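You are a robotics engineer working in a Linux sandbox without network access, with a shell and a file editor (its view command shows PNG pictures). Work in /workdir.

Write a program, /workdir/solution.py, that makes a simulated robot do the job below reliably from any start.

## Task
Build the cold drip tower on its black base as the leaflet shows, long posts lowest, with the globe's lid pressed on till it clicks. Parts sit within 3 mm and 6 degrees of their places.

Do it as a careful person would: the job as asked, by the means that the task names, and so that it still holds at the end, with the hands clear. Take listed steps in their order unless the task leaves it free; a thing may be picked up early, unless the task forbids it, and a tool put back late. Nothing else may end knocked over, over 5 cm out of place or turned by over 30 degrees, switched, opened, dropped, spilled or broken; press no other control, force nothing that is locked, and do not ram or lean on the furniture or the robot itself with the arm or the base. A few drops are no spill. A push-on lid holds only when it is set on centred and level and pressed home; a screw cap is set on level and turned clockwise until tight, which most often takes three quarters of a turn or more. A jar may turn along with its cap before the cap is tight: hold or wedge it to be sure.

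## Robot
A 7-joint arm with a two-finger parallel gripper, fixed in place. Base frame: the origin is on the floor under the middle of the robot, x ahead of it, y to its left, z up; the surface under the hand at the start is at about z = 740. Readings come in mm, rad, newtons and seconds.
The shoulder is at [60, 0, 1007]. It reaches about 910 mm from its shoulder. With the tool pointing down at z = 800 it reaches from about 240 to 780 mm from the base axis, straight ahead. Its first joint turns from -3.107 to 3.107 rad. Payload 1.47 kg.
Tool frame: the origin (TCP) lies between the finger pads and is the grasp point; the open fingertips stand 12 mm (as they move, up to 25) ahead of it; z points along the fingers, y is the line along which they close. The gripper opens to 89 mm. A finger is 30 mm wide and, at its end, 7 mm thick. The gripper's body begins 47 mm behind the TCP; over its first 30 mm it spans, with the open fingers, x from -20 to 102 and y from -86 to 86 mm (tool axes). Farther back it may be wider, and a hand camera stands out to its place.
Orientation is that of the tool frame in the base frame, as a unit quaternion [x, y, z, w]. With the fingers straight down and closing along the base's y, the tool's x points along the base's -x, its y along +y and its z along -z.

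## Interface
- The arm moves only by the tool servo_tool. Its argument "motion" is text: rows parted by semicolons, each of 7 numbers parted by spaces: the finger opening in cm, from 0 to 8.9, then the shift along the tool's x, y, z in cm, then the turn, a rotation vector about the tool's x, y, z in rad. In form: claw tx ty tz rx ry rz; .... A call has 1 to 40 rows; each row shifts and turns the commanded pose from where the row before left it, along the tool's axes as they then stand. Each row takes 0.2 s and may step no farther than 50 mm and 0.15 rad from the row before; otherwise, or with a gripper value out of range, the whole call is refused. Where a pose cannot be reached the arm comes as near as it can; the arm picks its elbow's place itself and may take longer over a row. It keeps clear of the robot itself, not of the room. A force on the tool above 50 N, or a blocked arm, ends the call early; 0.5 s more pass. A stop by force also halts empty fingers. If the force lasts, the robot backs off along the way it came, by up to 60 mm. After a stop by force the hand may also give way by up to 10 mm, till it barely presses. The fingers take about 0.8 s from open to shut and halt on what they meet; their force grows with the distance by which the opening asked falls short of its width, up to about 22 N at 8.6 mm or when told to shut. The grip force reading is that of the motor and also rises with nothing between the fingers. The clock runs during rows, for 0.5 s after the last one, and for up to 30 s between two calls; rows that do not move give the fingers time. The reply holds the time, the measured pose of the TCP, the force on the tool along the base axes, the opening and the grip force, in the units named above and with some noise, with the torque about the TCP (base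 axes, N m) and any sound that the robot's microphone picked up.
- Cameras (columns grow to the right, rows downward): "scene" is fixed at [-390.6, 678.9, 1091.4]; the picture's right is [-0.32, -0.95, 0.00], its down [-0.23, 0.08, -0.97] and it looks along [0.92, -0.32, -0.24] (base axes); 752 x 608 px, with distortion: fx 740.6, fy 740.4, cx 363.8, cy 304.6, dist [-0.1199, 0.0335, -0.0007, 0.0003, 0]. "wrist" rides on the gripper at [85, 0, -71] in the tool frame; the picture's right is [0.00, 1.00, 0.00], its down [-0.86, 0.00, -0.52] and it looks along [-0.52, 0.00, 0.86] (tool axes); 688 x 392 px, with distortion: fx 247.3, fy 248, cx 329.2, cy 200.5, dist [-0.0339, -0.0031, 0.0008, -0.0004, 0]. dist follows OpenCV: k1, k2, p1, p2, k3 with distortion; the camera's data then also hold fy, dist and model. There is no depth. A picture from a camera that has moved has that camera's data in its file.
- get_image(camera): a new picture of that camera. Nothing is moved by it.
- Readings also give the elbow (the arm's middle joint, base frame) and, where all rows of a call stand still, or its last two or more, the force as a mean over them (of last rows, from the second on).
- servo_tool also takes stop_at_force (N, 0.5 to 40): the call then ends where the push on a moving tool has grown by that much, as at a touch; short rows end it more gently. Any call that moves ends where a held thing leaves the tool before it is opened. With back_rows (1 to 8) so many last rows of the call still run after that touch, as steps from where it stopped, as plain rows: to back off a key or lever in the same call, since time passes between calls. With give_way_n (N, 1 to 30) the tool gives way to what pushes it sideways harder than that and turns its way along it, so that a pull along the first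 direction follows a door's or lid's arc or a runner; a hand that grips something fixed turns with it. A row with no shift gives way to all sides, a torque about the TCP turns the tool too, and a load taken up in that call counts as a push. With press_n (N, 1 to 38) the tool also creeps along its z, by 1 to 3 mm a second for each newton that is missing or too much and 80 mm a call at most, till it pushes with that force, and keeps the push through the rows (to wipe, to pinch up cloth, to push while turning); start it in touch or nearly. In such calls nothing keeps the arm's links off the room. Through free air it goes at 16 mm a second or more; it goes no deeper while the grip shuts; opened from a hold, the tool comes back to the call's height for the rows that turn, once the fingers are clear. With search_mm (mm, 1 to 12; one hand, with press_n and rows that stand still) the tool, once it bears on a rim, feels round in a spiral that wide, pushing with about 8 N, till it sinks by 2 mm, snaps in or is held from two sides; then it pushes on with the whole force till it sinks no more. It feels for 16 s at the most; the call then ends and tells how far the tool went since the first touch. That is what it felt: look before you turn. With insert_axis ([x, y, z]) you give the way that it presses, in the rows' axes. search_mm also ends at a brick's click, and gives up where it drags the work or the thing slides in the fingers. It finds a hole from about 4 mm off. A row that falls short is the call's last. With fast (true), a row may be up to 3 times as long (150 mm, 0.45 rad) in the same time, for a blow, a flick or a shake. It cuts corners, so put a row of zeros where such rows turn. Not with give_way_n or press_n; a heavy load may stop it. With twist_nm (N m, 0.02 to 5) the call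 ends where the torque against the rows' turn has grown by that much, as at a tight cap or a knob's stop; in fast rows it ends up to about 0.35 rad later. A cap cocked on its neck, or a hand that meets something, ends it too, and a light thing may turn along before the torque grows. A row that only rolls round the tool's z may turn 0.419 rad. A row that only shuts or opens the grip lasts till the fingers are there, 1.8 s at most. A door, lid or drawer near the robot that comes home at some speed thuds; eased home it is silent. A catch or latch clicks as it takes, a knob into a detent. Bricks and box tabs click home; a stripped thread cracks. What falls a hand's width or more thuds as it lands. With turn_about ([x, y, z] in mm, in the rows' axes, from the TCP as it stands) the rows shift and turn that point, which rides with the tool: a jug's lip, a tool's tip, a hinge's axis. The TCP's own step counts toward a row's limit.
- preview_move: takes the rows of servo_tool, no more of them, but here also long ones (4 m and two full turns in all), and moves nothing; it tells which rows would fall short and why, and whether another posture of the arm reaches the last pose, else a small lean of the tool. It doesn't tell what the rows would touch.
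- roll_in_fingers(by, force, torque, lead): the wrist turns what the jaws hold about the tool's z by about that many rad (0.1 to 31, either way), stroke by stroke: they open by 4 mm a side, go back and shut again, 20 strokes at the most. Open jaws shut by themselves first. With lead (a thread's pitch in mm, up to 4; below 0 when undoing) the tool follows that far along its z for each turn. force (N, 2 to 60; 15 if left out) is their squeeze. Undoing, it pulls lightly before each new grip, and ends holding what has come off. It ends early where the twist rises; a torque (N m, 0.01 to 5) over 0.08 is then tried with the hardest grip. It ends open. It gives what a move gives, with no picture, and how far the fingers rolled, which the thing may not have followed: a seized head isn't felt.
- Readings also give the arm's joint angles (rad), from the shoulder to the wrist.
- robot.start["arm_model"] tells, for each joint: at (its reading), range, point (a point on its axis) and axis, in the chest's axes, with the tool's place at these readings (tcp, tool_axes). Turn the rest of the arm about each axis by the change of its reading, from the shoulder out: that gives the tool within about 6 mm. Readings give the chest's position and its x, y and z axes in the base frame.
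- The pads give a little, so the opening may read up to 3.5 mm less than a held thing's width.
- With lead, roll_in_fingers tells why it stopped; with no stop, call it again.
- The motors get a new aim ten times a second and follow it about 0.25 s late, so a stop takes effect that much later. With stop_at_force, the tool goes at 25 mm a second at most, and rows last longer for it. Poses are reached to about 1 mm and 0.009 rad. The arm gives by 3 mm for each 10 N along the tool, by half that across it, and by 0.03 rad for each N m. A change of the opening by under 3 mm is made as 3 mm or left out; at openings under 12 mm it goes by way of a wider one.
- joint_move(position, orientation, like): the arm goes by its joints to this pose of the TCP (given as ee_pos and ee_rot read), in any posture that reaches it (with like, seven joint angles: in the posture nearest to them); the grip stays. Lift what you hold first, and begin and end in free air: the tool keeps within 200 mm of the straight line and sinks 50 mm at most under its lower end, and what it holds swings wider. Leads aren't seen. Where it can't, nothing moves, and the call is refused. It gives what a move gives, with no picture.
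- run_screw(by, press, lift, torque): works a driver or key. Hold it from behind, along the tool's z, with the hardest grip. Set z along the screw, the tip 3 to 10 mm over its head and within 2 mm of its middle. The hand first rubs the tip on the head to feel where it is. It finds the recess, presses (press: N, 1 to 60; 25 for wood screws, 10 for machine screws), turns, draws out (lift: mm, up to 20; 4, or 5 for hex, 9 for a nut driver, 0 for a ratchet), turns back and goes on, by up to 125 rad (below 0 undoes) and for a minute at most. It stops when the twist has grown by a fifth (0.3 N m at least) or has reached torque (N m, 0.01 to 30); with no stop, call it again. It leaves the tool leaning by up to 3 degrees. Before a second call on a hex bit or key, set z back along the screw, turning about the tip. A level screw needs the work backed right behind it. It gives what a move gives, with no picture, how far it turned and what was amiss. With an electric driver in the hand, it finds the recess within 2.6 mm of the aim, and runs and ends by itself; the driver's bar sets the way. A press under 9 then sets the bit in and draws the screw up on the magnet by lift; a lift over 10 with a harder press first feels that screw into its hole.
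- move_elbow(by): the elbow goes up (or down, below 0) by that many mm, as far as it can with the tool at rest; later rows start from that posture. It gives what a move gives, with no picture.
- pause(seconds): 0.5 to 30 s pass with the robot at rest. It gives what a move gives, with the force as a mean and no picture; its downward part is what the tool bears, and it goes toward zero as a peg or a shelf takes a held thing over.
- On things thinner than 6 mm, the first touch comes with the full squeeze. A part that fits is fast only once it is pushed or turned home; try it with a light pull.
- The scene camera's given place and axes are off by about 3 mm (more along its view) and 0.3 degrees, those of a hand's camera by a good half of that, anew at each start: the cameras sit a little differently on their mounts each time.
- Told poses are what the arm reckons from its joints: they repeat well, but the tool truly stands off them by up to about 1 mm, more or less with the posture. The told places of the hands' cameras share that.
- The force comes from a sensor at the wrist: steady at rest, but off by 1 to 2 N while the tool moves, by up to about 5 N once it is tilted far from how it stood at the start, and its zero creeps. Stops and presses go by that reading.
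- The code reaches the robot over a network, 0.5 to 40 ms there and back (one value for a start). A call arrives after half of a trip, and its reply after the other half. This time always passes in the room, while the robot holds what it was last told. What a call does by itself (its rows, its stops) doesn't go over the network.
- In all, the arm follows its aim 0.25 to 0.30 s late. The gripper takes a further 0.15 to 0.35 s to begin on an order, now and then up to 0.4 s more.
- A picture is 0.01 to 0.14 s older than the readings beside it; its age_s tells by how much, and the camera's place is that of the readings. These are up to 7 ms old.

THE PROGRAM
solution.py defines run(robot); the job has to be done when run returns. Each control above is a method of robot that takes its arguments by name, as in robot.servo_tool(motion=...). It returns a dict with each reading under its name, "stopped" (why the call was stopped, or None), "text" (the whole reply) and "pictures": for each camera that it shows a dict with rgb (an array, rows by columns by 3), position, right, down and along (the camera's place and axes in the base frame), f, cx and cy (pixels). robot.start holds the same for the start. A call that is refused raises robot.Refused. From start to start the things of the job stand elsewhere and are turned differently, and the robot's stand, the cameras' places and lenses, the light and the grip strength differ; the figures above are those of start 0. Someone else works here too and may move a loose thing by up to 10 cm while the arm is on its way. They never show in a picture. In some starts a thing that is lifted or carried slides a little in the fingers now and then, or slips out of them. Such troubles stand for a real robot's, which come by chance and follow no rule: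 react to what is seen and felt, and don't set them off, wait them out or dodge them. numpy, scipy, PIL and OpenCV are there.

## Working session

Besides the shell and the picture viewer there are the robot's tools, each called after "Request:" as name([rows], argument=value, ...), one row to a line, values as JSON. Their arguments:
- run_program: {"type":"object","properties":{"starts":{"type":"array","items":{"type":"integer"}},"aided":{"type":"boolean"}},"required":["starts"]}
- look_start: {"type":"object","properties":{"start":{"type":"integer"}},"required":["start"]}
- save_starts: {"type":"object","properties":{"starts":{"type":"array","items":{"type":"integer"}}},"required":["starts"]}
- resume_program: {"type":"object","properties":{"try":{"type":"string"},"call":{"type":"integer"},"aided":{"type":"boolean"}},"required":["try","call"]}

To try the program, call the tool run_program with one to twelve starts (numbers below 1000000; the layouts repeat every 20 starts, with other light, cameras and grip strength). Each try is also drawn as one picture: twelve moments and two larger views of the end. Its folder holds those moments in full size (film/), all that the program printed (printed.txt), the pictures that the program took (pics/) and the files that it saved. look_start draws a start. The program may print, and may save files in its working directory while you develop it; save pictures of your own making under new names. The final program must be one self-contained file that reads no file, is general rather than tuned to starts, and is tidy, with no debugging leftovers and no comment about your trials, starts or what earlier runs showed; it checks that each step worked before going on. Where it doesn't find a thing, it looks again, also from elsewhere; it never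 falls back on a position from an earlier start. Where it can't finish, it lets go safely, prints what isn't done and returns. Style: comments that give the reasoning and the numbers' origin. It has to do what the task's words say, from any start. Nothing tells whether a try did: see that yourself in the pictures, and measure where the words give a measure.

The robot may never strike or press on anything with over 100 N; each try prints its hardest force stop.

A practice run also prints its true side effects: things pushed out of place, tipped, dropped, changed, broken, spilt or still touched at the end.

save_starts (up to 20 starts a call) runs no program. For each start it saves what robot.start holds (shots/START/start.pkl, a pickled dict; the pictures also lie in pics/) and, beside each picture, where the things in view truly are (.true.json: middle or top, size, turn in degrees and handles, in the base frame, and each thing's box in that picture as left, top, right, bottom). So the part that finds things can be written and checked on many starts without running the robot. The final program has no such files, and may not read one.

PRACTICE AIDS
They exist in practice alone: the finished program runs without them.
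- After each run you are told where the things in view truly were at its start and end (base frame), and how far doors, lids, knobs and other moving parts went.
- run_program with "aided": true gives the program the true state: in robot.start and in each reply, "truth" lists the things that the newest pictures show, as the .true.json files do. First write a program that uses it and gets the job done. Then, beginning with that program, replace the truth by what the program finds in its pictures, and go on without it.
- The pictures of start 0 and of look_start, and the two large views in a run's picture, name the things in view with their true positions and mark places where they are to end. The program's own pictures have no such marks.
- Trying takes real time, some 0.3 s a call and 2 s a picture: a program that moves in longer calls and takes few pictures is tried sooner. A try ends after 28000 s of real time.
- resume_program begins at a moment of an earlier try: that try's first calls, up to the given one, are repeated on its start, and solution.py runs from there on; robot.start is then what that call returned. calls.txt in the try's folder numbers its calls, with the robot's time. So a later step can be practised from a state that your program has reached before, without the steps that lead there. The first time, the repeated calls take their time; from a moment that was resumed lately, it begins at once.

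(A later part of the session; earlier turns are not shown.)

```bash
cd /workdir; cat src/40_plan.py src/45_order.py
```

```text
# ------------------------------------------------------------------------------------------- planning

DOWN = np.diag([1.0, -1.0, -1.0])   # the tool pointing down with its camera on the +x side
CAMERA_PLACE = np.array([85.0, 0.0, -71.0])                                      # in tool axes, from the task
CAMERA_AXES = np.array([[0, 1, 0], [-0.857, 0, -0.515], [-0.515, 0, 0.857]]).T   # right, down, along


def to_polar(tcp, tool):
    """A pose as seen from the shoulder's axis: distance, bearing, height, the tool's lean (about the outward
    and the sideways direction; below 0 about the latter points it outward) and its twist (0: camera outward)."""
    bearing = np.arctan2(tcp[1], tcp[0] - SHOULDER[0])
    local = turn_z(-bearing) @ tool @ DOWN
    lean = turn_between(UP, local[:, 2])
    twist = turn(-lean) @ local
    return np.array([flat_gap(tcp, SHOULDER), bearing, tcp[2], lean[0], lean[1], np.arctan2(twist[1, 0], twist[0, 0])])


def from_polar(polar):
    polar = np.asarray(polar, float)
    tcp = SHOULDER * [1, 1, 0] + polar[..., :1] * level(polar[..., 1]) + polar[..., 2:3] * UP
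    return tcp, turn_z(polar[..., 1]) @ turn(polar[..., 3:6] * [1, 1, 0]) @ turn_z(polar[..., 5]) @ DOWN


def dot(a, b):
    return np.sum(a * b, -1, keepdims=True)


def posture(tcp, tool):
    """How the arm stands at each pose with its elbow up: elbow, wrist, flange, and a strain that is 0 in
    comfort and 1 at a limit. The lengths are those of the arm's model: upper arm 297.7, forearm 351.2 with its
    axis 12.75 degrees off the line to the wrist, then 76 across and 247 along the tool."""
    along = tool[..., 2]
    flange = tcp - 247 * along
    outward = unit(np.cross(along, np.cross(UP, flange - SHOULDER)))
    across = outward
    for _ in range(4):
        wrist = flange - 76 * across
        span = np.linalg.norm(wrist - SHOULDER, axis=-1, keepdims=True)
        line = (wrist - SHOULDER) / span
        above = unit(UP - line * line[..., 2:])
        cosine = np.clip((297.7 ** 2 + span ** 2 - 351.2 ** 2) / (2 * 297.7 * span), -1, 1)
        elbow = SHOULDER + 297.7 * (cosine * line + np.sqrt(1 - cosine ** 2) * above)
        forearm = unit(wrist - elbow)
        forearm = np.cos(0.2225) * forearm + np.sin(0.2225) * np.cross(np.cross(above, line), forearm)
        bend = forearm - along * dot(forearm, along)
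        across = unit(bend + 0.05 * outward)
    roll = np.arctan2(dot(np.cross(across, tool[..., 0]), along), dot(across, tool[..., 0]))
    strains = [ramp(span, 590, 645), ramp(span, 265, 195),                    # stretched out, folded up
               ramp(np.linalg.norm(bend, axis=-1, keepdims=True), 0.45, 0.16),   # the wrist straight, where it flips
               ramp(dot(forearm, along), -0.3, -0.75),                        # the wrist bent back on the forearm
               ramp(dot(across, outward), 0.2, -0.5),                         # the forearm rolled over
               ramp(np.abs(roll), 1.7, 2.65)]                                 # the last joint ends at 3.05
    return elbow, wrist, flange, np.max(strains, 0)[..., 0]


@functools.lru_cache(maxsize=None)
def hand_points(opening):
    """Points on the hand, how far the hand may stand out between them and past its rough model, and the
    numbers of a few of them, one in each 25 mm cube, that serve for a first rough test."""
    blocks = hand_blocks(opening)
    fine = [index < 8 and index % 4 < 2 for index in range(len(blocks))]
    skins = [block_skin(corners, 5 if near else 10) for corners, near in zip(blocks, fine)]
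    points = np.concatenate(skins)
    _, few, cubes = np.unique(points // 25, axis=0, return_index=True, return_inverse=True)
    return points, np.repeat(np.where(fine, 0.0, 2.5), [len(skin) for skin in skins]), few, cubes.ravel()


def room(points, slack, things, bench=True):
    """For each row of points, the least distance to the things and to the bench, less the points' slack."""
    least = (points[..., 2] - BENCH - slack).min(-1) if bench else np.full(points.shape[:-2], 99.0)
    for thing in things:
        least = np.minimum(least, (thing.distance(points) - slack).min(-1))
    return least


def hand_room(tcp, tool, opening, things, bench=True):
    """The same for the hand at each of the poses; it is exact up to 25 mm."""
    points, slack, few, cubes = hand_points(round(2 * opening) / 2)
    least = (tcp[:, 2:] + tool[:, 2] @ points.T - BENCH - slack).min(1) if bench else np.full(len(tcp), 99.0)
    rough = tcp[:, None] + points[few] @ tool.transpose(0, 2, 1)
    for thing in things:
        close = thing.distance(rough) < 60
        poses, near = close.any(1), close.any(0)[cubes]
        if poses.any():
            placed = tcp[poses, None] + points[near] @ tool[poses].transpose(0, 2, 1)
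            least[poses] = np.minimum(least[poses], room(placed, slack[near], [thing], bench=False))
    return least


def arm_room(tcp, tool, things):
    """The same for the forearm and wrist, taken as 110 and 92 mm thick; the elbow strays a little from the top."""
    elbow, wrist, flange, _ = posture(tcp, tool)
    spine = np.concatenate([np.linspace(elbow, wrist, 14, axis=1), np.linspace(wrist, flange, 4, axis=1),
                            np.linspace(flange, tcp - 170 * tool[..., 2], 4, axis=1)], 1)
    return room(spine, np.r_[np.full(14, 55.0), np.full(8, 46.0)], things)


# How each kind is held: the height on it where the pads' middle goes, its width there, how far the fingertips
# reach past that, and how far it is lifted and lowered in a straight line to clear its seat.
HOLDS = {
    'carafe': (65, 43.6, 8, 25), 'long post': (80, 18, 12, 25), 'short post': (56, 18, 12, 25),
    'plate': (6.5, 53.7, 5, 35), 'cylinder': (62, 53.7, 10, 40), 'disc': (31, 11.7, 4.5, 55),
    'spreader': (11.5, 55.8, 4.5, 20), 'globe': (87, 47.3, 8, 35), 'lid': (12.5, 51.7, 5.5, 20), 'rod': (90, 18, 5.5, 92),
}
# How far over its seat a part's foot enters what it goes into, and at what height it bears if it misses.
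SEATS = {
    'carafe': (6, 6), 'long post': (12, 10.5), 'short post': (11, 10.5), 'plate': (23, 23), 'cylinder': (28, 14),
    'disc': (43, 43), 'spreader': (6, 6), 'upper plate': (12, 12), 'globe': (21, 11), 'lid': (6, 6), 'rod': (79, 79),
}
BACK_OFF = 55.0   # the hand comes and goes along its own axis over this distance


class Stance:
    """A pose of the hand on a thing, the opening that it comes and goes with, and how awkward that is."""

    def __init__(self, tcp, tool, opening, cost):
        self.tcp, self.tool, self.opening, self.cost = tcp, tool, opening, cost


def grasp_on(thing, pitch, spin=0.0):
    """The hand's pose, in the thing's own axes, that pinches it across its axis, pitched about the line between
    the pads and spun about that axis."""
    height, width, bite, _ = HOLDS[thing.kind]
    tool = turn_z(spin) @ turn([0, -pitch, 0]) @ DOWN
    # A plate is too wide for the hand, so one finger goes into its hole. The flat pad meets the hole's wall
    # with its corners, 17 mm from the middle, and the other pad meets the rim at 71.
    pinch = height * UP + (44 * level(spin + np.pi / 2) if thing.kind == 'plate' else 0)
    # Pitched fingers take the thing nearer their lower corner, which keeps that corner off what lies beneath.
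    tcp = pinch - tool @ [-8 * np.sin(pitch), 0, fingertip(width) - bite]
    if thing.tilt > 1 and width < 20:
        # A slim thing that lies on the bench is taken with the other corner, which stays 2 mm over the bench.
        under = np.sign(tool[0, 2]) * np.array([1.0, 0, 0])
        corners = tcp + np.array([[-15, 0, fingertip(width)], [15, 0, fingertip(width)]]) @ tool.T
        tcp = tcp - under * max((corners @ under).max() - (width / 2 - 2), 0)
    return tcp, tool


def best_stance(thing, grasp, others, placing=False):
    """The best way for the hand to stand on a thing with this grasp, or None. The grasp may be spun freely about
    the thing's axis, but on a plate only by thirds, since its holes have to meet the posts."""
    _, width, _, rise = HOLDS[thing.kind]
    spins = np.radians(np.arange(0, 360, 120 if thing.kind == 'plate' else 10))
    if thing.tilt > 0.1 and thing.kind != 'plate':   # one of the spins has the pads side by side and level
        spins += np.arctan2(thing.axes[2, 1], thing.axes[2, 0])
    spun = thing.axes @ turn_z(spins)
    tcp, tool = thing.foot + spun @ grasp[0], spun @ grasp[1]
    strain = np.max([posture(place, tool)[3] for place in (tcp, tcp - BACK_OFF * tool[..., 2], tcp + rise * UP)], 0)
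    keep = (strain < 1) & (hand_room(tcp, tool, width, []) > (-3 if placing else 0.8))
    if not keep.any():
        return None
    tcp, tool, strain = tcp[keep], tool[keep], strain[keep]
    back, above = tcp - BACK_OFF * tool[..., 2], tcp + rise * UP
    twist = np.array([to_polar(*pose)[5] for pose in zip(tcp, tool)])
    links = np.minimum(arm_room(tcp, tool, others), arm_room(back, tool, others))
    cost = (3 * strain ** 2 + 0.15 * twist ** 2 + 1.5 * np.arccos(np.clip(-tool[:, 2, 2], -1, 1)) ** 2
            + np.where(links > 0, 4 * ramp(links, 30, 0) ** 2, np.inf))
    shut = np.minimum(hand_room(tcp, tool, width, others, bench=False), hand_room(above, tool, width, others))
    # Inside the cylinder the fingers, whose model is a little stout, have room for 2.5 mm a side and no more.
    inside = placing and thing.kind == 'disc' and thing.foot[2] > BENCH + 50
    best = None
    for gap in (2.5,) if inside else (2.5, 6.0) if placing else (4.0, 7.0, 10.0):
        opening = min(width + 2 * gap, 88)
        clear = np.min([shut] + [hand_room(tcp + share * (back - tcp), tool, opening, others, bench=False)
                                 for share in (0, 0.25, 0.5, 1)], 0)
        total = cost + np.where(clear > (-2 if inside else 0.5), 3 * ramp(clear, 8, -2) ** 2, np.inf) + 1.0 / gap
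        i = np.argmin(total)
        if np.isfinite(total[i]) and (best is None or total[i] < best.cost):
            best = Stance(tcp[i], tool[i], opening, total[i])
    return best


def plan_move(thing, goal, others):
    """The stance for picking a thing up that serves best also at its goal, or None."""
    best, least = None, np.inf
    for degrees in sorted(range(-96, 97, 8), key=abs):
        pitch = np.radians(degrees)
        if 2.5 * pitch ** 2 + 1.5 * max(abs(pitch) - thing.tilt, 0) ** 2 > least:   # the leans alone cost this much
            break
        # A plate is best pinched half way between two of its small holes, where the posts' pins come through.
        for off in np.radians(np.arange(-60, 60, 12)) if thing.kind == 'plate' else [0]:
            grasp = grasp_on(thing, pitch, off - np.radians(30) * (thing.kind == 'plate'))
            if hand_room(grasp[0][None], grasp[1][None], HOLDS[thing.kind][1] + 2, [Thing(thing.kind, (0, 0, 0))], False) < -0.3:
                continue
            pick = best_stance(thing, grasp, others)
            place = pick and best_stance(goal, grasp, others, placing=True)
            cost = pick.cost + place.cost + pitch ** 2 + off ** 2 if place else np.inf
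            if cost < least:
                best, least = pick, cost
    if best:
        best.cost = least
    return best


def lying_on(thing, others):
    """Those of the others that lifting the thing would take along."""
    skin = thing.place(thing.shape.skin(6))
    swept = skin + np.arange(5, HOLDS[thing.kind][3], 5)[:, None, None] * UP
    return [other for other in others if other.middle[2] > thing.middle[2] and other.distance(swept).min() < -3]


def polar_path(corners):
    """Poses along straight lines in polar terms, a row of the servo apart at most."""
    steps = [corners[0][None]]
    for a, b in zip(corners[:-1], corners[1:]):
        change = np.abs(b - a)
        length = np.linalg.norm([change[0], change[2], change[1] * max(a[0], b[0])])
        count = int(max(length / 36, (np.linalg.norm(change[3:5]) + change[5] + change[1]) / 0.13)) + 1
        steps.append(np.linspace(a, b, count + 1)[1:])
    return from_polar(np.concatenate(steps))


def plan_path(start, end, opening, load, things, floor):
    """A path between two polar poses: the lowest one from the floor up that is in reach and leaves 25 mm round the
    hand, the arm and the load (points in tool axes), or near its ends about as much as there is at those ends."""

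    def raised(polar, height, ease):
        """A pose over this one; where that is out of reach it is drawn in, and its lean is eased."""
        polar = polar.copy()
        polar[2] = max(polar[2], height)
        polar[3:5] *= ease
        while polar[0] > 300 and np.linalg.norm(posture(*from_polar(polar))[1] - SHOULDER) > 625:
            polar[0] -= 10
        return polar

    best, least = None, np.inf
    lowest = max(min(start[2], end[2]), floor)
    for height in [lowest, *np.arange(max(start[2], end[2], floor), 1240, 35)]:
        for ease in (1.0, 0.4) if np.abs([start[3:5], end[3:5]]).max() > 0.2 else (1.0,):
            tcp, tool = polar_path([start, raised(start, height, 1), raised(start, height, ease),
                                    raised(end, height, ease), raised(end, height, 1), end])
            clear = np.minimum(hand_room(tcp, tool, opening, things), arm_room(tcp, tool, things))
            if len(load):
                clear = np.minimum(clear, room(tcp[:, None] + load @ tool.transpose(0, 2, 1), 0, things))
            wanted = np.minimum(25, np.min([np.maximum(clear[i], 0) - 1 + 0.2 * np.linalg.norm(tcp - tcp[i], axis=1) for i in (0, -1)], 0))
            strain = posture(tcp, tool)[3]
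            flaw = np.max(wanted - clear, initial=0) + 15 * (strain[1:-1] >= 1).any()
            if flaw + (height - lowest) / 100 < least:
                best, least = (tcp, tool, float(clear[1:-1].min())), flaw + (height - lowest) / 100
            if flaw == 0:
                return best
    return best


def looking_at(point, eye, twist=0.0):
    """The tool's pose with its camera at eye and the point a little above the picture's middle, where the
    fingers do not cover it. The camera is on the hand's outer side, or so much twisted away from there."""
    sight = unit(point - eye)
    right = turn_z(twist) @ unit(np.cross(eye - SHOULDER, UP))
    right = unit(right - sight * (right @ sight))
    along = turn(-0.25 * right) @ sight
    tool = Rotation.from_matrix(np.c_[right, np.cross(along, right), along] @ CAMERA_AXES.T).as_matrix()
    return eye - tool @ CAMERA_PLACE, tool


def viewpoints(point, distance, count, opening, things):
    """Poses of the hand that show a point from so many different sides."""
    bearing = np.arctan2(point[1], point[0] - SHOULDER[0])
    sights = unit(np.array([np.tan(slant) * level(bearing + side) + UP for slant in (0.3, 0.6, 0.85)
                            for side in np.radians(np.arange(0, 360, 30))]))
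    sights, eyes = np.tile(sights, (3, 1)), np.concatenate([point + scale * distance * sights for scale in (1, 1.25, 1.6)])
    tcp, tool = (np.array(column) for column in zip(*[looking_at(point, eye) for eye in eyes]))
    clear = np.minimum(hand_room(tcp, tool, opening, things), arm_room(tcp, tool, things))
    covered = np.array([hidden(point[None], eye, [thing for thing in things if thing.distance(point) > 10])[0] for eye in eyes])
    strain = posture(tcp, tool)[3]
    # The fingertips stay above the height of the loose parts, as one of those may not be where it was seen.
    usable = (strain < 0.9) & (clear > 25) & (tcp[:, 2] > BENCH + 145)
    worth = np.where(usable, -0.3 * strain - 0.5 * covered - 0.4 * np.linalg.norm(eyes - point, axis=1) / distance, -np.inf)
    chosen = []
    while len(chosen) < count and np.isfinite(worth).any():
        apart = np.min([np.linalg.norm(sights - sights[i], axis=1) for i in chosen], 0) if chosen else 1 - sights[:, 2]
        chosen.append(np.argmax(worth + np.minimum(apart, 0.9)))
        worth[chosen[-1]] = -np.inf
    return [(tcp[i], tool[i]) for i in chosen]


# ------------------------------------------------------------------------------------ the order of work

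# The leaflet's steps: the kind of part, the step whose part gives its place, and its foot's height over that one's.
STEPS = ([('base', None, 0), ('carafe', 0, 16)] + [('long post', 0, 16)] * 3
         + [('plate', 0, 112), ('cylinder', 5, -16), ('disc', 6, 31), ('spreader', 6, 68)] + [('short post', 5, 12)] * 3
         + [('plate', 5, 82), ('globe', 12, -9), ('lid', 13, 90), ('rod', 14, -61)])
AWKWARD = 5.0   # a move's cost at which it comes near the arm's limits or within a few mm of other things


def goal_on(tower):
    """Where the next part belongs, going by the tower as it stands."""
    kind, step, height = STEPS[len(tower)]
    foot = tower[step].foot + height * UP
    if kind.endswith('post'):
        foot += tower[step].axes @ POST_PLACES[sum(thing.kind == kind for thing in tower)]
    return Thing(kind, foot, turn_z(tower[step].yaw))


def cost_of(stance):
    return stance.cost if stance else np.inf


class Scene:
    """What is known to stand where, and what to move next."""

    def __init__(self):
        self.furniture, self.loose, self.tower = [], [], []
        self.bare = np.zeros((0, 4))   # points of the bench, each with the radius of bare wood round it
        self.set_aside = []            # the kinds that have been set aside, once for each time
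        self.foreseen = False          # whether all steps to come have been thought through for these places

    def things(self, *but):
        return without(self.furniture + self.loose + self.tower, *but)

    def next_move(self):
        """The part to move next, the stance to take it in (None if there is none) and its place aside, if any.
        A part that is in the way, or that the growing tower would put out of reach, is set aside in good time."""
        tower, loose, due = list(self.tower), list(self.loose), None
        while len(tower) < len(STEPS) and not (due and self.foreseen):
            goal = goal_on(tower)
            # The near posts stand in the way of the far ones; the far plate is best taken while the tower is low.
            parts = sorted((thing for thing in loose if thing.kind == goal.kind),
                           key=lambda thing: flat_gap(thing.foot, SHOULDER), reverse=goal.kind == 'plate')
            thing, stance = parts[0] if parts else None, None
            for part in parts:
                others = without(self.furniture + loose + tower, part)
                trial = None if lying_on(part, loose) else plan_move(part, goal, others)
                if cost_of(trial) < cost_of(stance):
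                    thing, stance = part, trial
                if cost_of(stance) < AWKWARD:
                    break
            if thing and cost_of(stance) > AWKWARD:
                remedy = self.remedy(thing, goal, cost_of(stance), loose, tower)
                if remedy:
                    return remedy
            if not due and not stance:
                return thing, None, None
            due = due or (thing, stance, None)
            loose = without(loose, thing)
            tower.append(goal)
        self.foreseen = True
        return due

    def remedy(self, thing, goal, cost, loose, tower):
        """A move aside that makes this thing's move to its goal clearly easier, or None."""
        for rider in lying_on(thing, loose):
            return self.move_aside(rider, AWKWARD)
        near = [other for other in without(loose, thing) if flat_gap(other.middle, thing.middle) < other.span + 110]
        for other in sorted(near, key=lambda other: flat_gap(other.middle, thing.middle))[:2]:
            others = without(self.furniture + loose + tower, thing, other)
            if cost_of(plan_move(thing, goal, others)) < min(cost - 1.5, AWKWARD):
                move = self.move_aside(other, AWKWARD)
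                if move:
                    return move
        return self.move_aside(thing, min(cost - 1.5, AWKWARD + 3))

    def move_aside(self, thing, bound):
        """The easiest move of a part to a place from which its move to the tower costs less than the bound."""
        if self.set_aside.count(thing.kind) >= 3 or lying_on(thing, self.loose):
            return None
        others, best, least = self.things(thing), None, np.inf
        for place, later in self.places_aside(thing):
            useful = later < bound and flat_gap(place.foot, thing.foot) > 30
            stance = plan_move(thing, place, others) if useful else None
            if cost_of(stance) + later < least:
                best, least = (thing, stance, place), stance.cost + later
        return best

    def places_aside(self, thing):
        """Places where a part can wait, each with the cost of taking it from there to the tower, the least first."""
        others = self.things(thing)
        if thing.kind in ('globe', 'cylinder'):   # they hardly stand on their spouts, which is what the rack is for
            feet = [rack.place(hole) - SEATS[thing.kind][0] * UP for rack in others if rack.kind == 'rack' for hole in RACK_HOLES]
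            feet = [foot for foot in feet if all(flat_gap(foot, other.middle) > 45 for other in without(self.loose, thing))]
        else:
            feet = self.bare_spots(thing.shape, others) if thing.kind != 'rod' else []   # it does not stand at all
        tower = list(self.tower)
        while thing.kind in [kind for kind, _, _ in STEPS[len(tower) + 1:]]:
            tower.append(goal_on(tower))
        done = [kind for kind, _, _ in STEPS[:len(tower)]]
        then = self.furniture + tower + [other for other in without(self.loose, thing) if other.kind not in done]
        places = [Thing(thing.kind, foot, turn_z(thing.yaw + spin)) for foot in feet
                  for spin in ((0, 0.7, 1.4) if thing.kind == 'plate' else (0,))]
        return sorted(((place, cost_of(plan_move(place, goal_on(tower), then))) for place in places), key=lambda pair: pair[1])

    def bare_spots(self, shape, others, most=5):
        """Separate spots of bare bench for this shape, with room for the hand and in easy reach."""
        radius = shape.radius
        spots = self.bare[self.bare[:, 3] > radius + 15, :3]
        clear = room(spots[:, None] + shape.skin(max(radius / 2, 15)), 0, others, bench=False)
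        from_tower = np.linalg.norm(spots - self.tower[0].foot, axis=1) - radius
        reach = np.linalg.norm((spots - SHOULDER)[:, :2], axis=1)
        worth = np.minimum(clear, 55) - np.abs(from_tower - 220) / 3 - np.abs(reach - 470) / 3
        worth[(clear < 25) | (from_tower < 120)] = -np.inf
        chosen = []
        while len(chosen) < most and np.isfinite(worth).any():
            chosen.append(spots[np.argmax(worth)])
            worth[np.linalg.norm(spots - chosen[-1], axis=1) < 70] = -np.inf
        return chosen
```

```bash
cd /workdir; cat src/50_arm.py; sed -n 1,250p src/60_job.py
```

```text
# -------------------------------------------------------------------------------------------- the arm

SHORT = 'the arm fell short'


class Arm:
    """Moves the hand by poses in the base frame, and takes the pictures."""

    def __init__(self, robot):
        self.robot = robot
        self.read(robot.start)
        self.aim = (self.tcp, self.tool)   # the pose that the robot holds as commanded
        self.opening = min(self.reply['width'], 89.0)
        self.camera = Camera()
        self.clicks = 0                    # how many the microphone has picked up

    def read(self, reply):
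        self.reply = reply
        self.tcp = np.array(reply['ee_pos'], float)
        self.tool = Rotation.from_quat(reply['ee_rot']).as_matrix()
        self.width = float(reply['width'])

    def polar(self):
        """The commanded pose in polar terms. The twist is counted the way round that the last joint took."""
        polar = to_polar(*self.aim)
        roll = self.reply['joint angles'][6]
        polar[5] = wrap(polar[5] + roll) - roll
        return polar

    def servo(self, poses, rest=0, **options):
        """Runs through the poses, one row each, and rests for some rows. Gives the reason if it was stopped."""
        poses = list(poses)
        poses += [poses[-1] if poses else self.aim] * rest
        for first in range(0, len(poses), 40):
            rows = []
            for tcp, tool in poses[first:first + 40]:
                shift = (tcp - self.aim[0]) @ self.aim[1]
                spin = Rotation.from_matrix(self.aim[1].T @ tool).as_rotvec()
                rows.append(' '.join('%.5f' % value for value in (self.opening / 10, *shift / 10, *spin)))
                self.aim = (tcp, tool)
            try:
                self.read(self.robot.servo_tool(motion='; '.join(rows), **options))
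            except self.robot.Refused as refusal:
                self.aim = (self.tcp, self.tool)
                return str(refusal)
            self.clicks += any(sound in str(self.reply.get('heard')) for sound in ('snap', 'click'))
            if self.reply['stopped'] or np.linalg.norm(self.tcp - self.aim[0]) > 8:
                self.aim = (self.tcp, self.tool)
                return self.reply['stopped'] or SHORT
        # Rows are relative, so the commanded pose is only reckoned. The joints move in steps of about 1 mm at
        # the tool; taking over half of what is read keeps the reckoning true without chasing those steps.
        if rest:
            lag = Rotation.from_matrix(self.aim[1].T @ self.tool).as_rotvec()
            self.aim = ((self.aim[0] + self.tcp) / 2, self.aim[1] @ turn(lag / 2))
        return None

    def line(self, tcp, tool=None, step=30.0, rest=1, **options):
        """A straight move in steps of so many mm."""
        start, axes = self.aim
        spin = Rotation.from_matrix(axes.T @ (axes if tool is None else tool)).as_rotvec()
        count = int(max(np.linalg.norm(tcp - start) / step, np.linalg.norm(spin) / 0.13)) + 1
        return self.servo([(start + share * (tcp - start), axes @ turn(share * spin)) for share in np.arange(1, count + 1) / count],
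                          rest, **options)

    def trim(self, tcp, tool, within=0.45):
        """Steps on until the pose that is read, not only the commanded one, is the wanted one."""
        for _ in range(3):
            spin = Rotation.from_matrix(tool @ self.tool.T).as_rotvec()
            if np.linalg.norm((tcp - self.tcp) * [1, 1, 0.3]) < within and np.linalg.norm(spin) < 0.006:
                return
            self.line(self.aim[0] + tcp - self.tcp, turn(spin) @ self.aim[1])

    def raise_elbow(self):
        """All clearances are reckoned with the elbow up, but the arm may start with it, or let it drift, aside."""
        if self.reply['elbow'][2] < posture(self.tcp, self.tool)[0][2] - 30:
            try:
                self.read(self.robot.move_elbow(by=300))
            except self.robot.Refused:
                return
            self.aim = (self.tcp, self.tool)

    def grip(self, opening):
        self.opening = float(np.clip(opening, 0, 89))
        self.servo([], rest=2)

    def view(self):
        picture = self.robot.get_image(camera='wrist')['pictures']['wrist']
        return View(picture, self.camera, (self.tcp, self.tool, self.width))


# -------------------------------------------------------------------------------------------- the job

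# Where a part is tried when it bears on a rim, along the hand's x and y. The tightest seats leave about 0.7 mm
# a side, which a honeycomb of 1.1 mm covers. The pads fix a part along y but not along x, so x is searched farther.
HOPS = np.array(sorted((1.1 * np.array([i + j % 2 / 2, 0.866 * j, 0]) for i in range(-4, 5) for j in range(-2, 3)),
                       key=lambda hop: np.hypot(hop[0], 1.5 * hop[1]))[:23])
SEEN, SURE = 0.22, 0.42   # a part scores 0.35 to 0.8 where it is, and under 0.15 where there is nothing


class Job(Scene):
    def __init__(self, robot):
        super().__init__()
        self.arm = Arm(robot)
        self.held = None       # the thing in the hand
        self.grasp = None      # the hand's pose in that thing's axes
        self.leaned = False    # whether it was taken leaning or lying, so that its weight may swing it
        self.misses = 0        # how often it has failed to go in with this grasp
        self.setbacks = 0      # since the tower last grew
        self.lost_at = None    # where a part was last known to be before it went missing
        self.dropped = False   # whether parts may lie in ways in which they were not laid out
        self.searches = 0
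        self.clicked = False

    # ---- moving about

    def note_grasp(self):
        self.grasp = (self.arm.tcp - self.held.foot) @ self.held.axes, self.held.axes.T @ self.arm.tool

    def expect(self, stopped, doing):
        """Checks that a move ran to its end and that the hand still has what it had."""
        arm, thing = self.arm, self.held
        if thing:
            thing.axes = arm.tool @ self.grasp[1].T
            thing.foot = arm.tcp - thing.axes @ self.grasp[0]
            # The thinnest thing that the fingers can be left with is the rod's 6 mm shaft.
            if arm.width < 2.5 or 'left the tool' in str(stopped):
                self.held, self.lost_at, self.dropped = None, np.r_[thing.foot[:2], BENCH + 20], True
                raise Trouble(f'the {thing.kind} slipped out of the fingers while {doing}')
        if stopped:
            raise Trouble(f'while {doing}: {stopped}')

    def travel(self, tcp, tool, opening=None, exact=True):
        """Goes round all that is known. The empty hand also stays over the height of the loose parts, since
        someone may have moved one of them."""
        arm = self.arm
        arm.raise_elbow()
        load = (self.held.shape.skin(8) - self.grasp[0]) @ self.grasp[1] if self.held else []
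        if opening is not None and abs(opening - arm.opening) > 2:
            arm.opening = opening
        places, tools, clear = plan_path(arm.polar(), to_polar(tcp, tool), max(arm.width, arm.opening), load,
                                         self.things(), 0 if self.held else BENCH + 135)
        self.log('path', clear=clear, quiet=clear > 8)
        stopped = arm.servo(zip(places[1:], tools[1:]), rest=2)
        self.expect(stopped if exact or stopped != SHORT else None, 'on the way')

    def view_from(self, tcp, tool):
        """A picture from this pose, or from as near to it as the arm gets."""
        self.travel(tcp, tool, opening=89, exact=False)
        return self.arm.view()

    def look_round(self, point, distance, count):
        return [self.view_from(*pose) for pose in viewpoints(point, distance, count, 89, self.things())]

    def look_from(self, bearing, stops):
        """Pictures of the bench from high up, at stops given as distance, degrees off the bearing and lean.
        With the hand so near, the first joint may stand 1 rad past the bearing, so that is kept under 1.6."""
        height = max([1080] + [thing.foot[2] + thing.shape.height + 60 for thing in self.tower])
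        return [self.view_from(*from_polar([distance, np.clip(bearing + np.radians(side), -1.6, 1.6), height, 0, lean, 0]))
                for distance, side, lean in stops]

    def sweep(self, bearing):
        """A near and a far row of pictures that span the arm's share of the bench."""
        return self.look_from(bearing, [(350, side, -0.3) for side in (-30, 0, 30)]
                              + [(570, side, -0.5) for side in (38, 19, 0, -19, -36)])

    # ---- finding the parts

    def find_base(self):
        """The base's bearing from the shoulder."""
        bearing, views = np.clip(self.arm.polar()[1], -0.9, 0.9), []
        grid = bench_map(SHOULDER, 760)
        for sides in ((20, 0, -20), (-50, 50)):
            views += self.look_from(bearing, [(420, side, -0.45) for side in sides])
            found = find_parts(['base'], views, grid, find_bench(views, grid), [])
            if found and (found[0].score > SURE or len(views) > 3):
                return to_polar(found[0].foot, DOWN)[1]
        raise Trouble('the base is not to be seen')

    def survey(self):
        """Finds the bench and all that stands on it, and measures how the wrist camera sits."""
        arm = self.arm
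        self.expect(arm.line(np.r_[arm.tcp[:2], max(arm.tcp[2], 1050)]), 'rising')
        self.bearing = self.find_base()
        views = self.sweep(self.bearing)
        arm.camera.wood = np.median([view.wood for view in views], 0)
        self.grid = bench_map(SHOULDER + 480 * level(self.bearing), 680)
        self.bench = find_bench(views, self.grid)
        self.furniture = find_leaflets(views, self.grid, self.bench)
        for leaflet in self.furniture:   # its pictures of the parts are not parts
            under = (self.grid - leaflet.foot) @ turn_z(leaflet.yaw)
            self.bench &= (np.abs(under[..., 0]) > 230) | (under[..., 1] < 0)
        wood = self.bench & (round_mean(vote(views, 'wood', self.grid), 8) > 0.6)
        self.bare = np.dstack([self.grid, CELL * ndimage.distance_transform_edt(wood)])[::4, ::4].reshape(-1, 4)
        racks = find_rack(views, self.grid, self.bench)
        self.furniture += racks
        flats = find_parts(['base', 'plate', 'plate'], views, self.grid, self.bench, self.furniture)
        if not flats or flats[0].kind != 'base':
            raise Trouble('the base is not to be seen')

        # The camera's error on its mount turns with the hand while the base stays put, so views of the base
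        # with the hand twisted three ways tell the two apart.
        over = to_polar(flats[0].foot + 200 * UP, DOWN)
        twisted = [self.view_from(*from_polar([min(over[0], 620), over[1], over[2], 0, 0, twist])) for twist in (1.9, 0, -1.9)]
        fit([(thing, freedom(3, 0, 0, 0.05)) for thing in flats], views + twisted, flats, (5, 3, 3), freedom(1.2, 2.5, 0.003, 0.003))
        for rack in racks:
            fit([(rack, freedom(3, 0, 0, 0.03))], views + twisted, flats)
        self.tower, self.loose = flats[:1], flats[1:]
        self.take_stock(views, self.grid, self.bench)
        for thing in [thing for thing in self.loose if thing.score < SURE or thing.tilt > 0.1]:
            if thing in self.loose:
                self.look_again(thing.middle, thing)

    def missing(self):
        kinds = [kind for kind, _, _ in STEPS]
        for thing in self.tower + self.loose + [self.held] * bool(self.held):
            kinds.remove(thing.kind)
        return kinds

    def take_stock(self, views, grid, allowed, floor=0.0):
        """Looks in these views for all parts whose place is not known, on the bench or so high over it."""
        for thing in find_parts(self.missing(), views, grid, allowed, self.things(), self.dropped, floor):
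            thing.views, self.foreseen = views, False
            self.loose.append(thing)
            self.log('found', thing, score=thing.score, view=views[-1])
            if thing.kind in ('rod', 'long post', 'short post') and thing.tilt < 0.1 and 3 < thing.foot[2] - BENCH < 12:
                stand = Thing(thing.kind.split()[-1] + ' stand', np.r_[thing.foot[:2], BENCH])
                self.furniture = [other for other in self.furniture
                                  if other.kind != stand.kind or flat_gap(other.foot, stand.foot) > 20] + [stand]

    def gone(self, views):
        """The loose things that these views show not to be where they were."""
        things = []
        for thing in self.loose:
            marks = thing.place(thing.shape.skin(12))
            marks = marks[(marks - thing.foot) @ thing.axis >= thing.shape.bare]
            clear = [view for view in views if np.linalg.norm(view.pose()[0] - thing.middle) < 420
                     and (view.shows(marks) & ~hidden(marks, view.pose()[0], self.things(thing))).mean() > 0.75]
            if clear and likeness(thing, clear, self.things()) < 0.12:
                things.append(thing)
        return things

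    def look_again(self, point, *doubtful):
        """Takes stock anew round a point, out to twice as far as someone may have moved a thing."""
        views = self.look_round(point, 260, 4)
        self.loose = without(self.loose, *doubtful, *self.gone(views))
        grid = bench_map(point, 200)
        cells = np.rint((grid - self.grid[0, 0])[..., :2] / CELL).astype(int).clip(0, len(self.grid) - 1)
        self.take_stock(views, grid, self.bench[cells[..., 0], cells[..., 1]])

    def search_tower(self):
        """A dropped part may have hit the tower, fallen into its seat, or stayed on the base or a plate."""
        views = self.look_round(self.tower[-1].middle, 230, 3)
        goal = goal_on(self.tower)
        if goal.kind in self.missing() and presence(goal, views, self.things()) > (SEEN + SURE) / 2:
            self.tower.append(goal)
        for flat in [thing for thing in self.tower if thing.shape.keyed]:
            grid = bench_map(flat.foot, 100)
            top = flat.foot[2] + flat.shape.height - BENCH
            self.take_stock(views, grid, np.linalg.norm((grid - flat.foot)[..., :2], axis=-1) < flat.shape.radius, top)
        if len(self.tower) > 1:
            self.check_tower(views)

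    def search(self):
        """Looks for missing parts: where one was lost, under glass that leans on something, then all over."""
        if self.lost_at is not None:
            point, self.lost_at = self.lost_at, None
            self.look_again(point)
            return self.search_tower() if self.dropped else None
        for thing in self.loose:
            move = 0.1 < thing.tilt < 0.8 and thing.shape.stuff == 'glass' and self.move_aside(thing, AWKWARD)
            if move:
                self.lost_at = thing.middle
                return self.carry_out(*move)
        self.searches += 1
        views = self.sweep(self.bearing + 0.16 * (-1) ** self.searches)
        self.loose = without(self.loose, *self.gone(views))
        self.take_stock(views, self.grid, self.bench)

    # ---- picking up

    def pick(self, thing, stance):
        arm = self.arm
        _, width, _, rise = HOLDS[thing.kind]
        grasp = (stance.tcp - thing.foot) @ thing.axes, thing.axes.T @ stance.tool
        back = -BACK_OFF * stance.tool[:, 2]
        self.travel(stance.tcp + back, stance.tool, stance.opening)

        # A last look measures the thing from close by, and shows if someone has moved it or a neighbour.
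        view = arm.view()
        if thing.tilt > 0.1:
            fit([(thing, freedom(1, 1, 0.02, 0.02))], thing.views + [view], self.things(), (3, 3))
        else:
            fit([(thing, freedom(2, 0, 0, 0.02 * (thing.kind == 'plate')))], [view], self.things(), (5, 3))
        there = presence(thing, [view], self.things())
        self.log('seen', thing, there=there, view=view)
        # One picture can mislead, so it is not asked again and again; the hand will feel the truth.
        moved = [thing] * bool(there < SEEN and self.setbacks < 4)
        moved += [other for other in without(self.gone([view]), thing) if flat_gap(other.foot, thing.foot) < 250 and not self.setbacks]
        if moved:
            self.look_again(moved[0].middle, moved[0])
            raise Trouble(f'the {moved[0].kind} was not where it had been seen')

        tcp, tool = thing.place(grasp[0]), thing.axes @ grasp[1]
        self.expect(arm.line(tcp + 0.8 * back, tool, rest=0), 'reaching for it')
        stopped = arm.line(tcp, tool, step=8, stop_at_force=6)
        if not stopped:
            arm.trim(tcp, tool, within=0.9)
            arm.grip(0)
        if stopped or abs(arm.width - width + 1) > 3:   # the pads give by up to 3.5 mm
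            felt = 'the hand met something' if stopped else f'the fingers shut to {arm.width:.0f} mm'
            self.let_go(stance.opening)
            self.look_again(thing.middle, thing)
            raise Trouble(f'{felt} at the {thing.kind}')

        # The pads have brought the thing to the middle between them, and its axis into their plane.
        across = arm.tool[:, 1]
        thing.foot += across * ((arm.tcp - thing.place(grasp[0])) @ across)
        if thing.kind != 'plate':
            thing.axes = turn(turn_between(thing.axis, unit(thing.axis - across * (thing.axis @ across)))) @ thing.axes
            thing.foot -= across * ((thing.foot - arm.tcp) @ across)
        self.loose.remove(thing)
        self.held, self.misses, self.leaned, low = thing, 0, thing.tilt > 0.1, arm.aim[0]
        self.note_grasp()
        self.log('gripped', thing)
        self.expect(arm.line(low + rise * UP, step=10), 'lifting it')
        slid = self.check_hold(arm.view())
        if slid > 6:   # what is left of the grip cannot be trusted, so it goes back where it was
            arm.line(low, step=2, stop_at_force=3)
            self.expect(None, 'setting it back')
            self.let_go(stance.opening)
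            self.look_again(thing.middle)
            raise Trouble(f'the {thing.kind} slid {slid:.0f} mm in the fingers')

    def let_go(self, opening):
        self.arm.grip(opening)
        self.held = None
        self.expect(self.arm.line(self.arm.aim[0] - BACK_OFF * self.arm.tool[:, 2], step=12), 'backing off')

    def check_hold(self, view):
        """Sees how far the held thing has slid down between the pads, and takes that over. The picture tells
```

```bash
cd /workdir; sed -n 250,520p src/60_job.py
```

```text
        """Sees how far the held thing has slid down between the pads, and takes that over. The picture tells
        a swing to about a degree only, so it is asked for that only if there is reason to expect one."""
        arm, thing = self.arm, self.held
        across = arm.tool[:, 1]
        down = unit(across * across[2] - UP)
        pinch = thing.foot + thing.axis * HOLDS[thing.kind][0]

        def moved(slide, swing):
            spin = turn(swing * across)
            return Thing(thing.kind, pinch + spin @ (thing.foot - pinch) + slide * down, spin @ thing.axes)

        def worth(slide, swing):
            # Round things behind it can mimic a swung part, so until it has missed its seat a swing needs strong proof.
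            doubt = 0.006 * abs(slide) + 0.15 * abs(swing) + 0.17 * (abs(swing) > 0.06 and not self.misses)
            return (presence(moved(slide, swing), [view], self.things()) + 0.03) * (1 - doubt)

        slides = np.arange(-10, 46 if thing.kind.endswith('post') else 25, 2.0)
        swings = np.radians(np.arange(-60, 61, 3)) if self.misses or self.leaned else []
        slide, swing = max([(slide, 0.0) for slide in slides] + [(0.0, swing) for swing in swings], key=lambda pose: worth(*pose))
        trial = moved(slide * (abs(slide) > 2), swing)
        if len(swings):
            motions = [np.r_[1.5 * down, 0, 0, 0], np.r_[np.cross(across, down), 0, 0, 0],
                       0.04 * np.r_[np.cross(across, trial.middle - pinch), across]]
            fit([(trial, np.array(motions).T)], [view], self.things(), (4, 3))
        if thing.kind == 'plate':
            fit([(trial, freedom(yaw=0.02))], [view], self.things(), (4, 3))
        self.log('hold', thing, slide=slide, swing=np.degrees(swing), there=worth(slide, swing), view=view, trial=trial)
        thing.foot, thing.axes = trial.foot, trial.axes
        self.note_grasp()
        return slide

    # ---- setting down

    def measure_tower(self, views, parts):
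        """Shifts the whole tower by what the views show of the topmost base or plate among these parts of it."""
        disc = [thing for thing in parts if thing.kind in ('base', 'plate')][-1]
        trial, others = disc.copy(), self.things(disc) + [self.held] * bool(self.held)
        support = fit([(trial, freedom(2, 0, 0, 0.01))], views, others, (5, 3))[0]
        self.log('tower', disc, support=support, moved=trial.foot - disc.foot, view=views[-1], trial=trial)
        if support < 0.25:   # the base is a loose thing too, which someone may have moved
            grid = bench_map(disc.foot, 140)
            found = find_parts(['base'], views, grid, np.ones(grid.shape[:2], bool), self.loose) if disc.kind == 'base' else []
            if not found or found[0].score < SURE:
                return
            trial = Thing('base', found[0].foot, turn_z(disc.yaw + wrap(found[0].yaw - disc.yaw, 2 * np.pi / 3)))
        spin, pivot = trial.axes @ disc.axes.T, disc.foot
        for thing in self.tower:
            thing.foot, thing.axes = trial.foot + spin @ (thing.foot - pivot), spin @ thing.axes
        if flat_gap(trial.foot, pivot) > 10:
            raise Trouble('the base has been moved')

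    def lower(self, tcp, tool, start, force=3.0):
        """Lowers the held thing by touch from so high over a pose, and gives the height at which it bears.
        The arm stops 0.3 s late and the pads slide at about 10 N, so it goes slowly where a touch is likely."""
        arm = self.arm
        if start is not None:
            if arm.aim[0][2] < tcp[2] + start - 1:
                self.expect(arm.line(np.r_[arm.aim[0][:2], tcp[2] + start], step=5, rest=0), 'raising it')
            self.expect(arm.line(tcp + start * UP, tool, step=5), 'lining it up')
            arm.trim(tcp + start * UP, tool)
        heights = [arm.aim[0][2] - tcp[2]]
        while heights[-1] > -11:
            heights.append(heights[-1] - (4 if 20 < heights[-1] < heights[0] - 10 else 1.5))
        stopped = arm.servo([(np.r_[arm.aim[0][:2], tcp[2] + height], arm.aim[1]) for height in heights[1:]], 1, stop_at_force=force)
        self.expect(None, 'setting it down')
        self.log('touch', self.held, left=arm.tcp - tcp)
        if not stopped:
            self.expect(arm.line(tcp + heights[0] * UP, step=5), 'raising it')
            raise Trouble(f'there was nothing under the {self.held.kind} where it was to stand')
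        return arm.tcp[2] - tcp[2]

    def seat(self, tcp, tool, entry, rim):
        """Feels the held thing into its seat. Where it bears on the rim it hops to the next spot, since dragging
        would swing it in the fingers. It is in when it gets clearly lower than the rim. As it may have slid
        unseen, it is also in at a spot that lets it lower than another by about the rim's height.
        The first attempt gives up early and is strict, since a second look at the part may explain the miss."""
        hops = (HOPS if self.misses else HOPS[:7]) @ turn_z(np.arctan2(tool[1, 1], tool[0, 1]) + np.pi / 2).T
        highs, start = [], entry + 5
        for hop in hops:
            highs.append(self.lower(tcp + hop, tool, start))
            start = highs[-1] + (rim + 2 if rim < 16 else 3)   # clear of a low rim even if it is in already
            if min(highs) < rim - 3 or np.ptp(highs) > max(rim - 3, 4.5):
                best = np.argmin(highs)
                high = highs[-1] if highs[-1] < highs[best] + 1.5 else self.lower(tcp + hops[best], tool, highs[-1] + 3)
                if high > 2.5:   # in, but rubbing
                    high = self.lower(tcp, tool, None, force=6)
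                if high < (12 if self.misses else 4.5):
                    return
                break
        self.expect(self.arm.line(np.r_[self.arm.aim[0][:2], tcp[2] + max(highs) + entry + 8], step=5), 'lifting it off')
        raise Trouble(f'the {self.held.kind} did not go into its place')

    def put(self, place):
        """Sets the held thing down at a place aside, or without one on the tower, and checks that it stays."""
        arm, thing = self.arm, self.held
        goal = place or goal_on(self.tower)
        stance = best_stance(goal, self.grasp, self.things(), placing=True)
        if stance is None:
            raise Trouble(f'there is no room for the hand to set the {thing.kind} down')
        self.travel(stance.tcp + (HOLDS[thing.kind][3] + 8) * UP, stance.tool)
        view = arm.view()
        view.centre_on_fingers(arm.tcp, arm.tool, arm.width)
        self.check_hold(view)
        if not place:
            self.measure_tower([view], self.tower)
            goal = goal_on(self.tower)

        # The pose nearest to the planned one that has the thing upright, and a plate's holes over the posts.
        axes = stance.tool @ self.grasp[1].T
        axes = turn(turn_between(axes[:, 2], UP)) @ axes
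        if thing.kind == 'plate':
            axes = turn_z(wrap(goal.yaw - np.arctan2(axes[1, 0], axes[0, 0]), 2 * np.pi / 3)) @ axes
        seat = 'upper plate' if thing.kind == 'plate' and self.tower[-1].kind == 'short post' else thing.kind
        entry, rim = SEATS[seat] if goal.foot[2] > BENCH + 1 else (3, 11)
        self.seat(goal.foot + axes @ self.grasp[0], axes @ self.grasp[1], entry, rim)
        self.let_go(stance.opening)

        thing.foot, thing.axes = goal.foot, axes
        if place:
            self.set_aside.append(thing.kind)
            self.loose.append(thing)
            self.foreseen = False
        else:
            self.tower.append(thing)
            self.check_top()

    def judge_top(self, views):
        """How well the views speak for the newest part in its seat, and the pose near there that they show
        clearly better, if there is one."""
        top = self.tower[-1]
        trial, others = top.copy(), self.things(top)
        if top.kind == 'rod':   # lying across the lid it would have its knob in much the same place
            find_shaft(trial, views, np.radians(np.arange(40, 101, 2)))
        fit([(trial, freedom(3, 5, 0.1, 0.03))], views, others)
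        seated, astray = (presence(thing, views, others) for thing in (top, trial))
        self.log('checked', top, seated=seated, astray=astray, view=views[-1], trial=trial)
        off = np.linalg.norm(trial.middle - top.middle) + trial.tilt * top.span > 5
        return seated, trial if off and astray > max(1.3 * seated, SEEN) else None

    def check_top(self):
        """Measures how the newest part sits in its seat's play, and looks more closely if it may not be in it."""
        top, view = self.tower[-1], self.arm.view()
        faint, trial = top.shape.stuff in ('glass', 'steel'), top.copy()
        fit([(trial, freedom(0.5 if faint else 1, 0, 0, 0.01 * top.shape.keyed))], [view], self.things(top), (4, 3))
        self.tower[-1] = trial
        seated, astray = self.judge_top([view])
        if astray or seated < (0.33 if faint else 0.45):
            self.tower[-1] = top
            self.check_tower()

    def check_tower(self, views=None):
        """Looks at the tower from three sides. A newest part that is not in its seat counts as loose again."""
        top = self.tower[-1]
        views = views or self.look_round(top.middle, 230, 3)
        self.measure_tower(views, self.tower[:-1])
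        seated, astray = self.judge_top(views)
        if seated > SEEN and not astray:
            return
        self.tower.pop()
        self.dropped = True
        if astray:
            astray.views = views
            self.loose.append(astray)
        else:
            self.lost_at = np.r_[top.foot[:2], BENCH + 20]
        raise Trouble(f'the {top.kind} is not in its seat')

    def press_lid(self):
        """Presses the lid home with the shut fingertips; the pads alone would slide on it."""
        arm, lid = self.arm, self.tower[-1]
        top = lid.foot + lid.shape.height * UP
        spot = to_polar(top, DOWN)
        for lean in np.radians([0, 8, 16, 24, 32]):
            tool = from_polar([*spot[:3], 0, -lean, 0])[1]
            tcp = top - tool @ [-15 * (lean > 0), 0, fingertip(0)]   # a leaning finger touches with its corner
            if posture(tcp + 25 * UP, tool)[3] < 0.7:
                break
        self.travel(tcp + 25 * UP, tool)
        arm.grip(0)
        for force in (16, 24, 32):   # push fits take up to 30 N
            arm.line(tcp + 5 * UP, tool, step=10)
            arm.line(tcp - 14 * UP, tool, step=2, stop_at_force=force)
            self.log('press', lid, left=arm.tcp - tcp)
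            arm.line(tcp + 25 * UP, tool, step=10)
            if arm.clicks:
                lid.foot[2] -= 1
                self.clicked = True
                return
        self.check_tower()
        raise Trouble('the lid did not click')

    # ---- the whole

    def carry_out(self, thing, stance, place):
        self.log('plan', thing, cost=stance.cost, polar=to_polar(stance.tcp, stance.tool), opening=stance.opening, aside=place and place.foot)
        self.pick(thing, stance)
        self.arm.clicks = 0
        self.put(place)

    def put_aside(self):
        """Frees the hand by standing what it holds at the best place that this grasp allows."""
        for place, _ in self.places_aside(self.held):
            if best_stance(place, self.grasp, self.things(), placing=True):
                return self.put(place)
        raise Trouble(f'there is no place to set the {self.held.kind} aside')

    def work_on(self):
        """Does the next piece of the job, from whatever state the last one has left."""
        due = STEPS[len(self.tower)][0]
        if self.held:
            # After two misses a fresh grasp is more promising than a third try, unless that has failed too.
            self.misses += 1
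            return self.put(None) if self.held.kind == due and self.misses % 2 else self.put_aside()
        if self.tower[-1].kind == 'lid' and not self.clicked:
            return self.press_lid()
        known = any(thing.kind == due for thing in self.loose)
        if self.missing() and (self.lost_at is not None or self.searches < (2 if known else 6)):
            return self.search()
        if not known:
            raise Trouble(f'no {due} is to be seen')
        thing, stance, place = self.next_move()
        if stance is None:
            self.look_again(thing.middle, *[other for other in self.loose if flat_gap(other.middle, thing.middle) < 120])
            raise Trouble(f'there is no way to take the {due}')
        return self.carry_out(thing, stance, place)

    def build(self):
        highest = 0
        while len(self.tower) < len(STEPS) and self.setbacks < 9:
            try:
                if self.tower:
                    self.work_on()
                else:
                    self.survey()
                if len(self.tower) > highest:
                    highest, self.setbacks = len(self.tower), 0
            except Trouble as trouble:
                print('Setback:', trouble)
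                self.setbacks += 1

    def finish(self):
        """Leaves the hand empty and well over everything."""
        arm = self.arm
        if self.held:
            try:
                self.put_aside()
            except Trouble:
                if self.held:   # whatever lies under it takes it, so that it does not fall
                    arm.line(np.r_[arm.aim[0][:2], BENCH], step=4, stop_at_force=4)
                    self.let_go(min(arm.width + 12, 89))
        self.travel(*from_polar([340, arm.polar()[1], 1170, 0, -0.3, 0]), exact=False)

    def log(self, *args, **kwargs):
        pass


def run(robot):
    job = Job(robot)
    job.build()
    try:
        job.finish()
    except Trouble as trouble:
        print('The hand could not be drawn back:', trouble)
    left = [kind for kind, _, _ in STEPS[max(len(job.tower), 1):]]
    if left:
        print('Not done. Not on the tower:', ', '.join(left) + ('.' if job.clicked else '. The lid has not clicked.'))
    else:
        print('The tower is built.')
```

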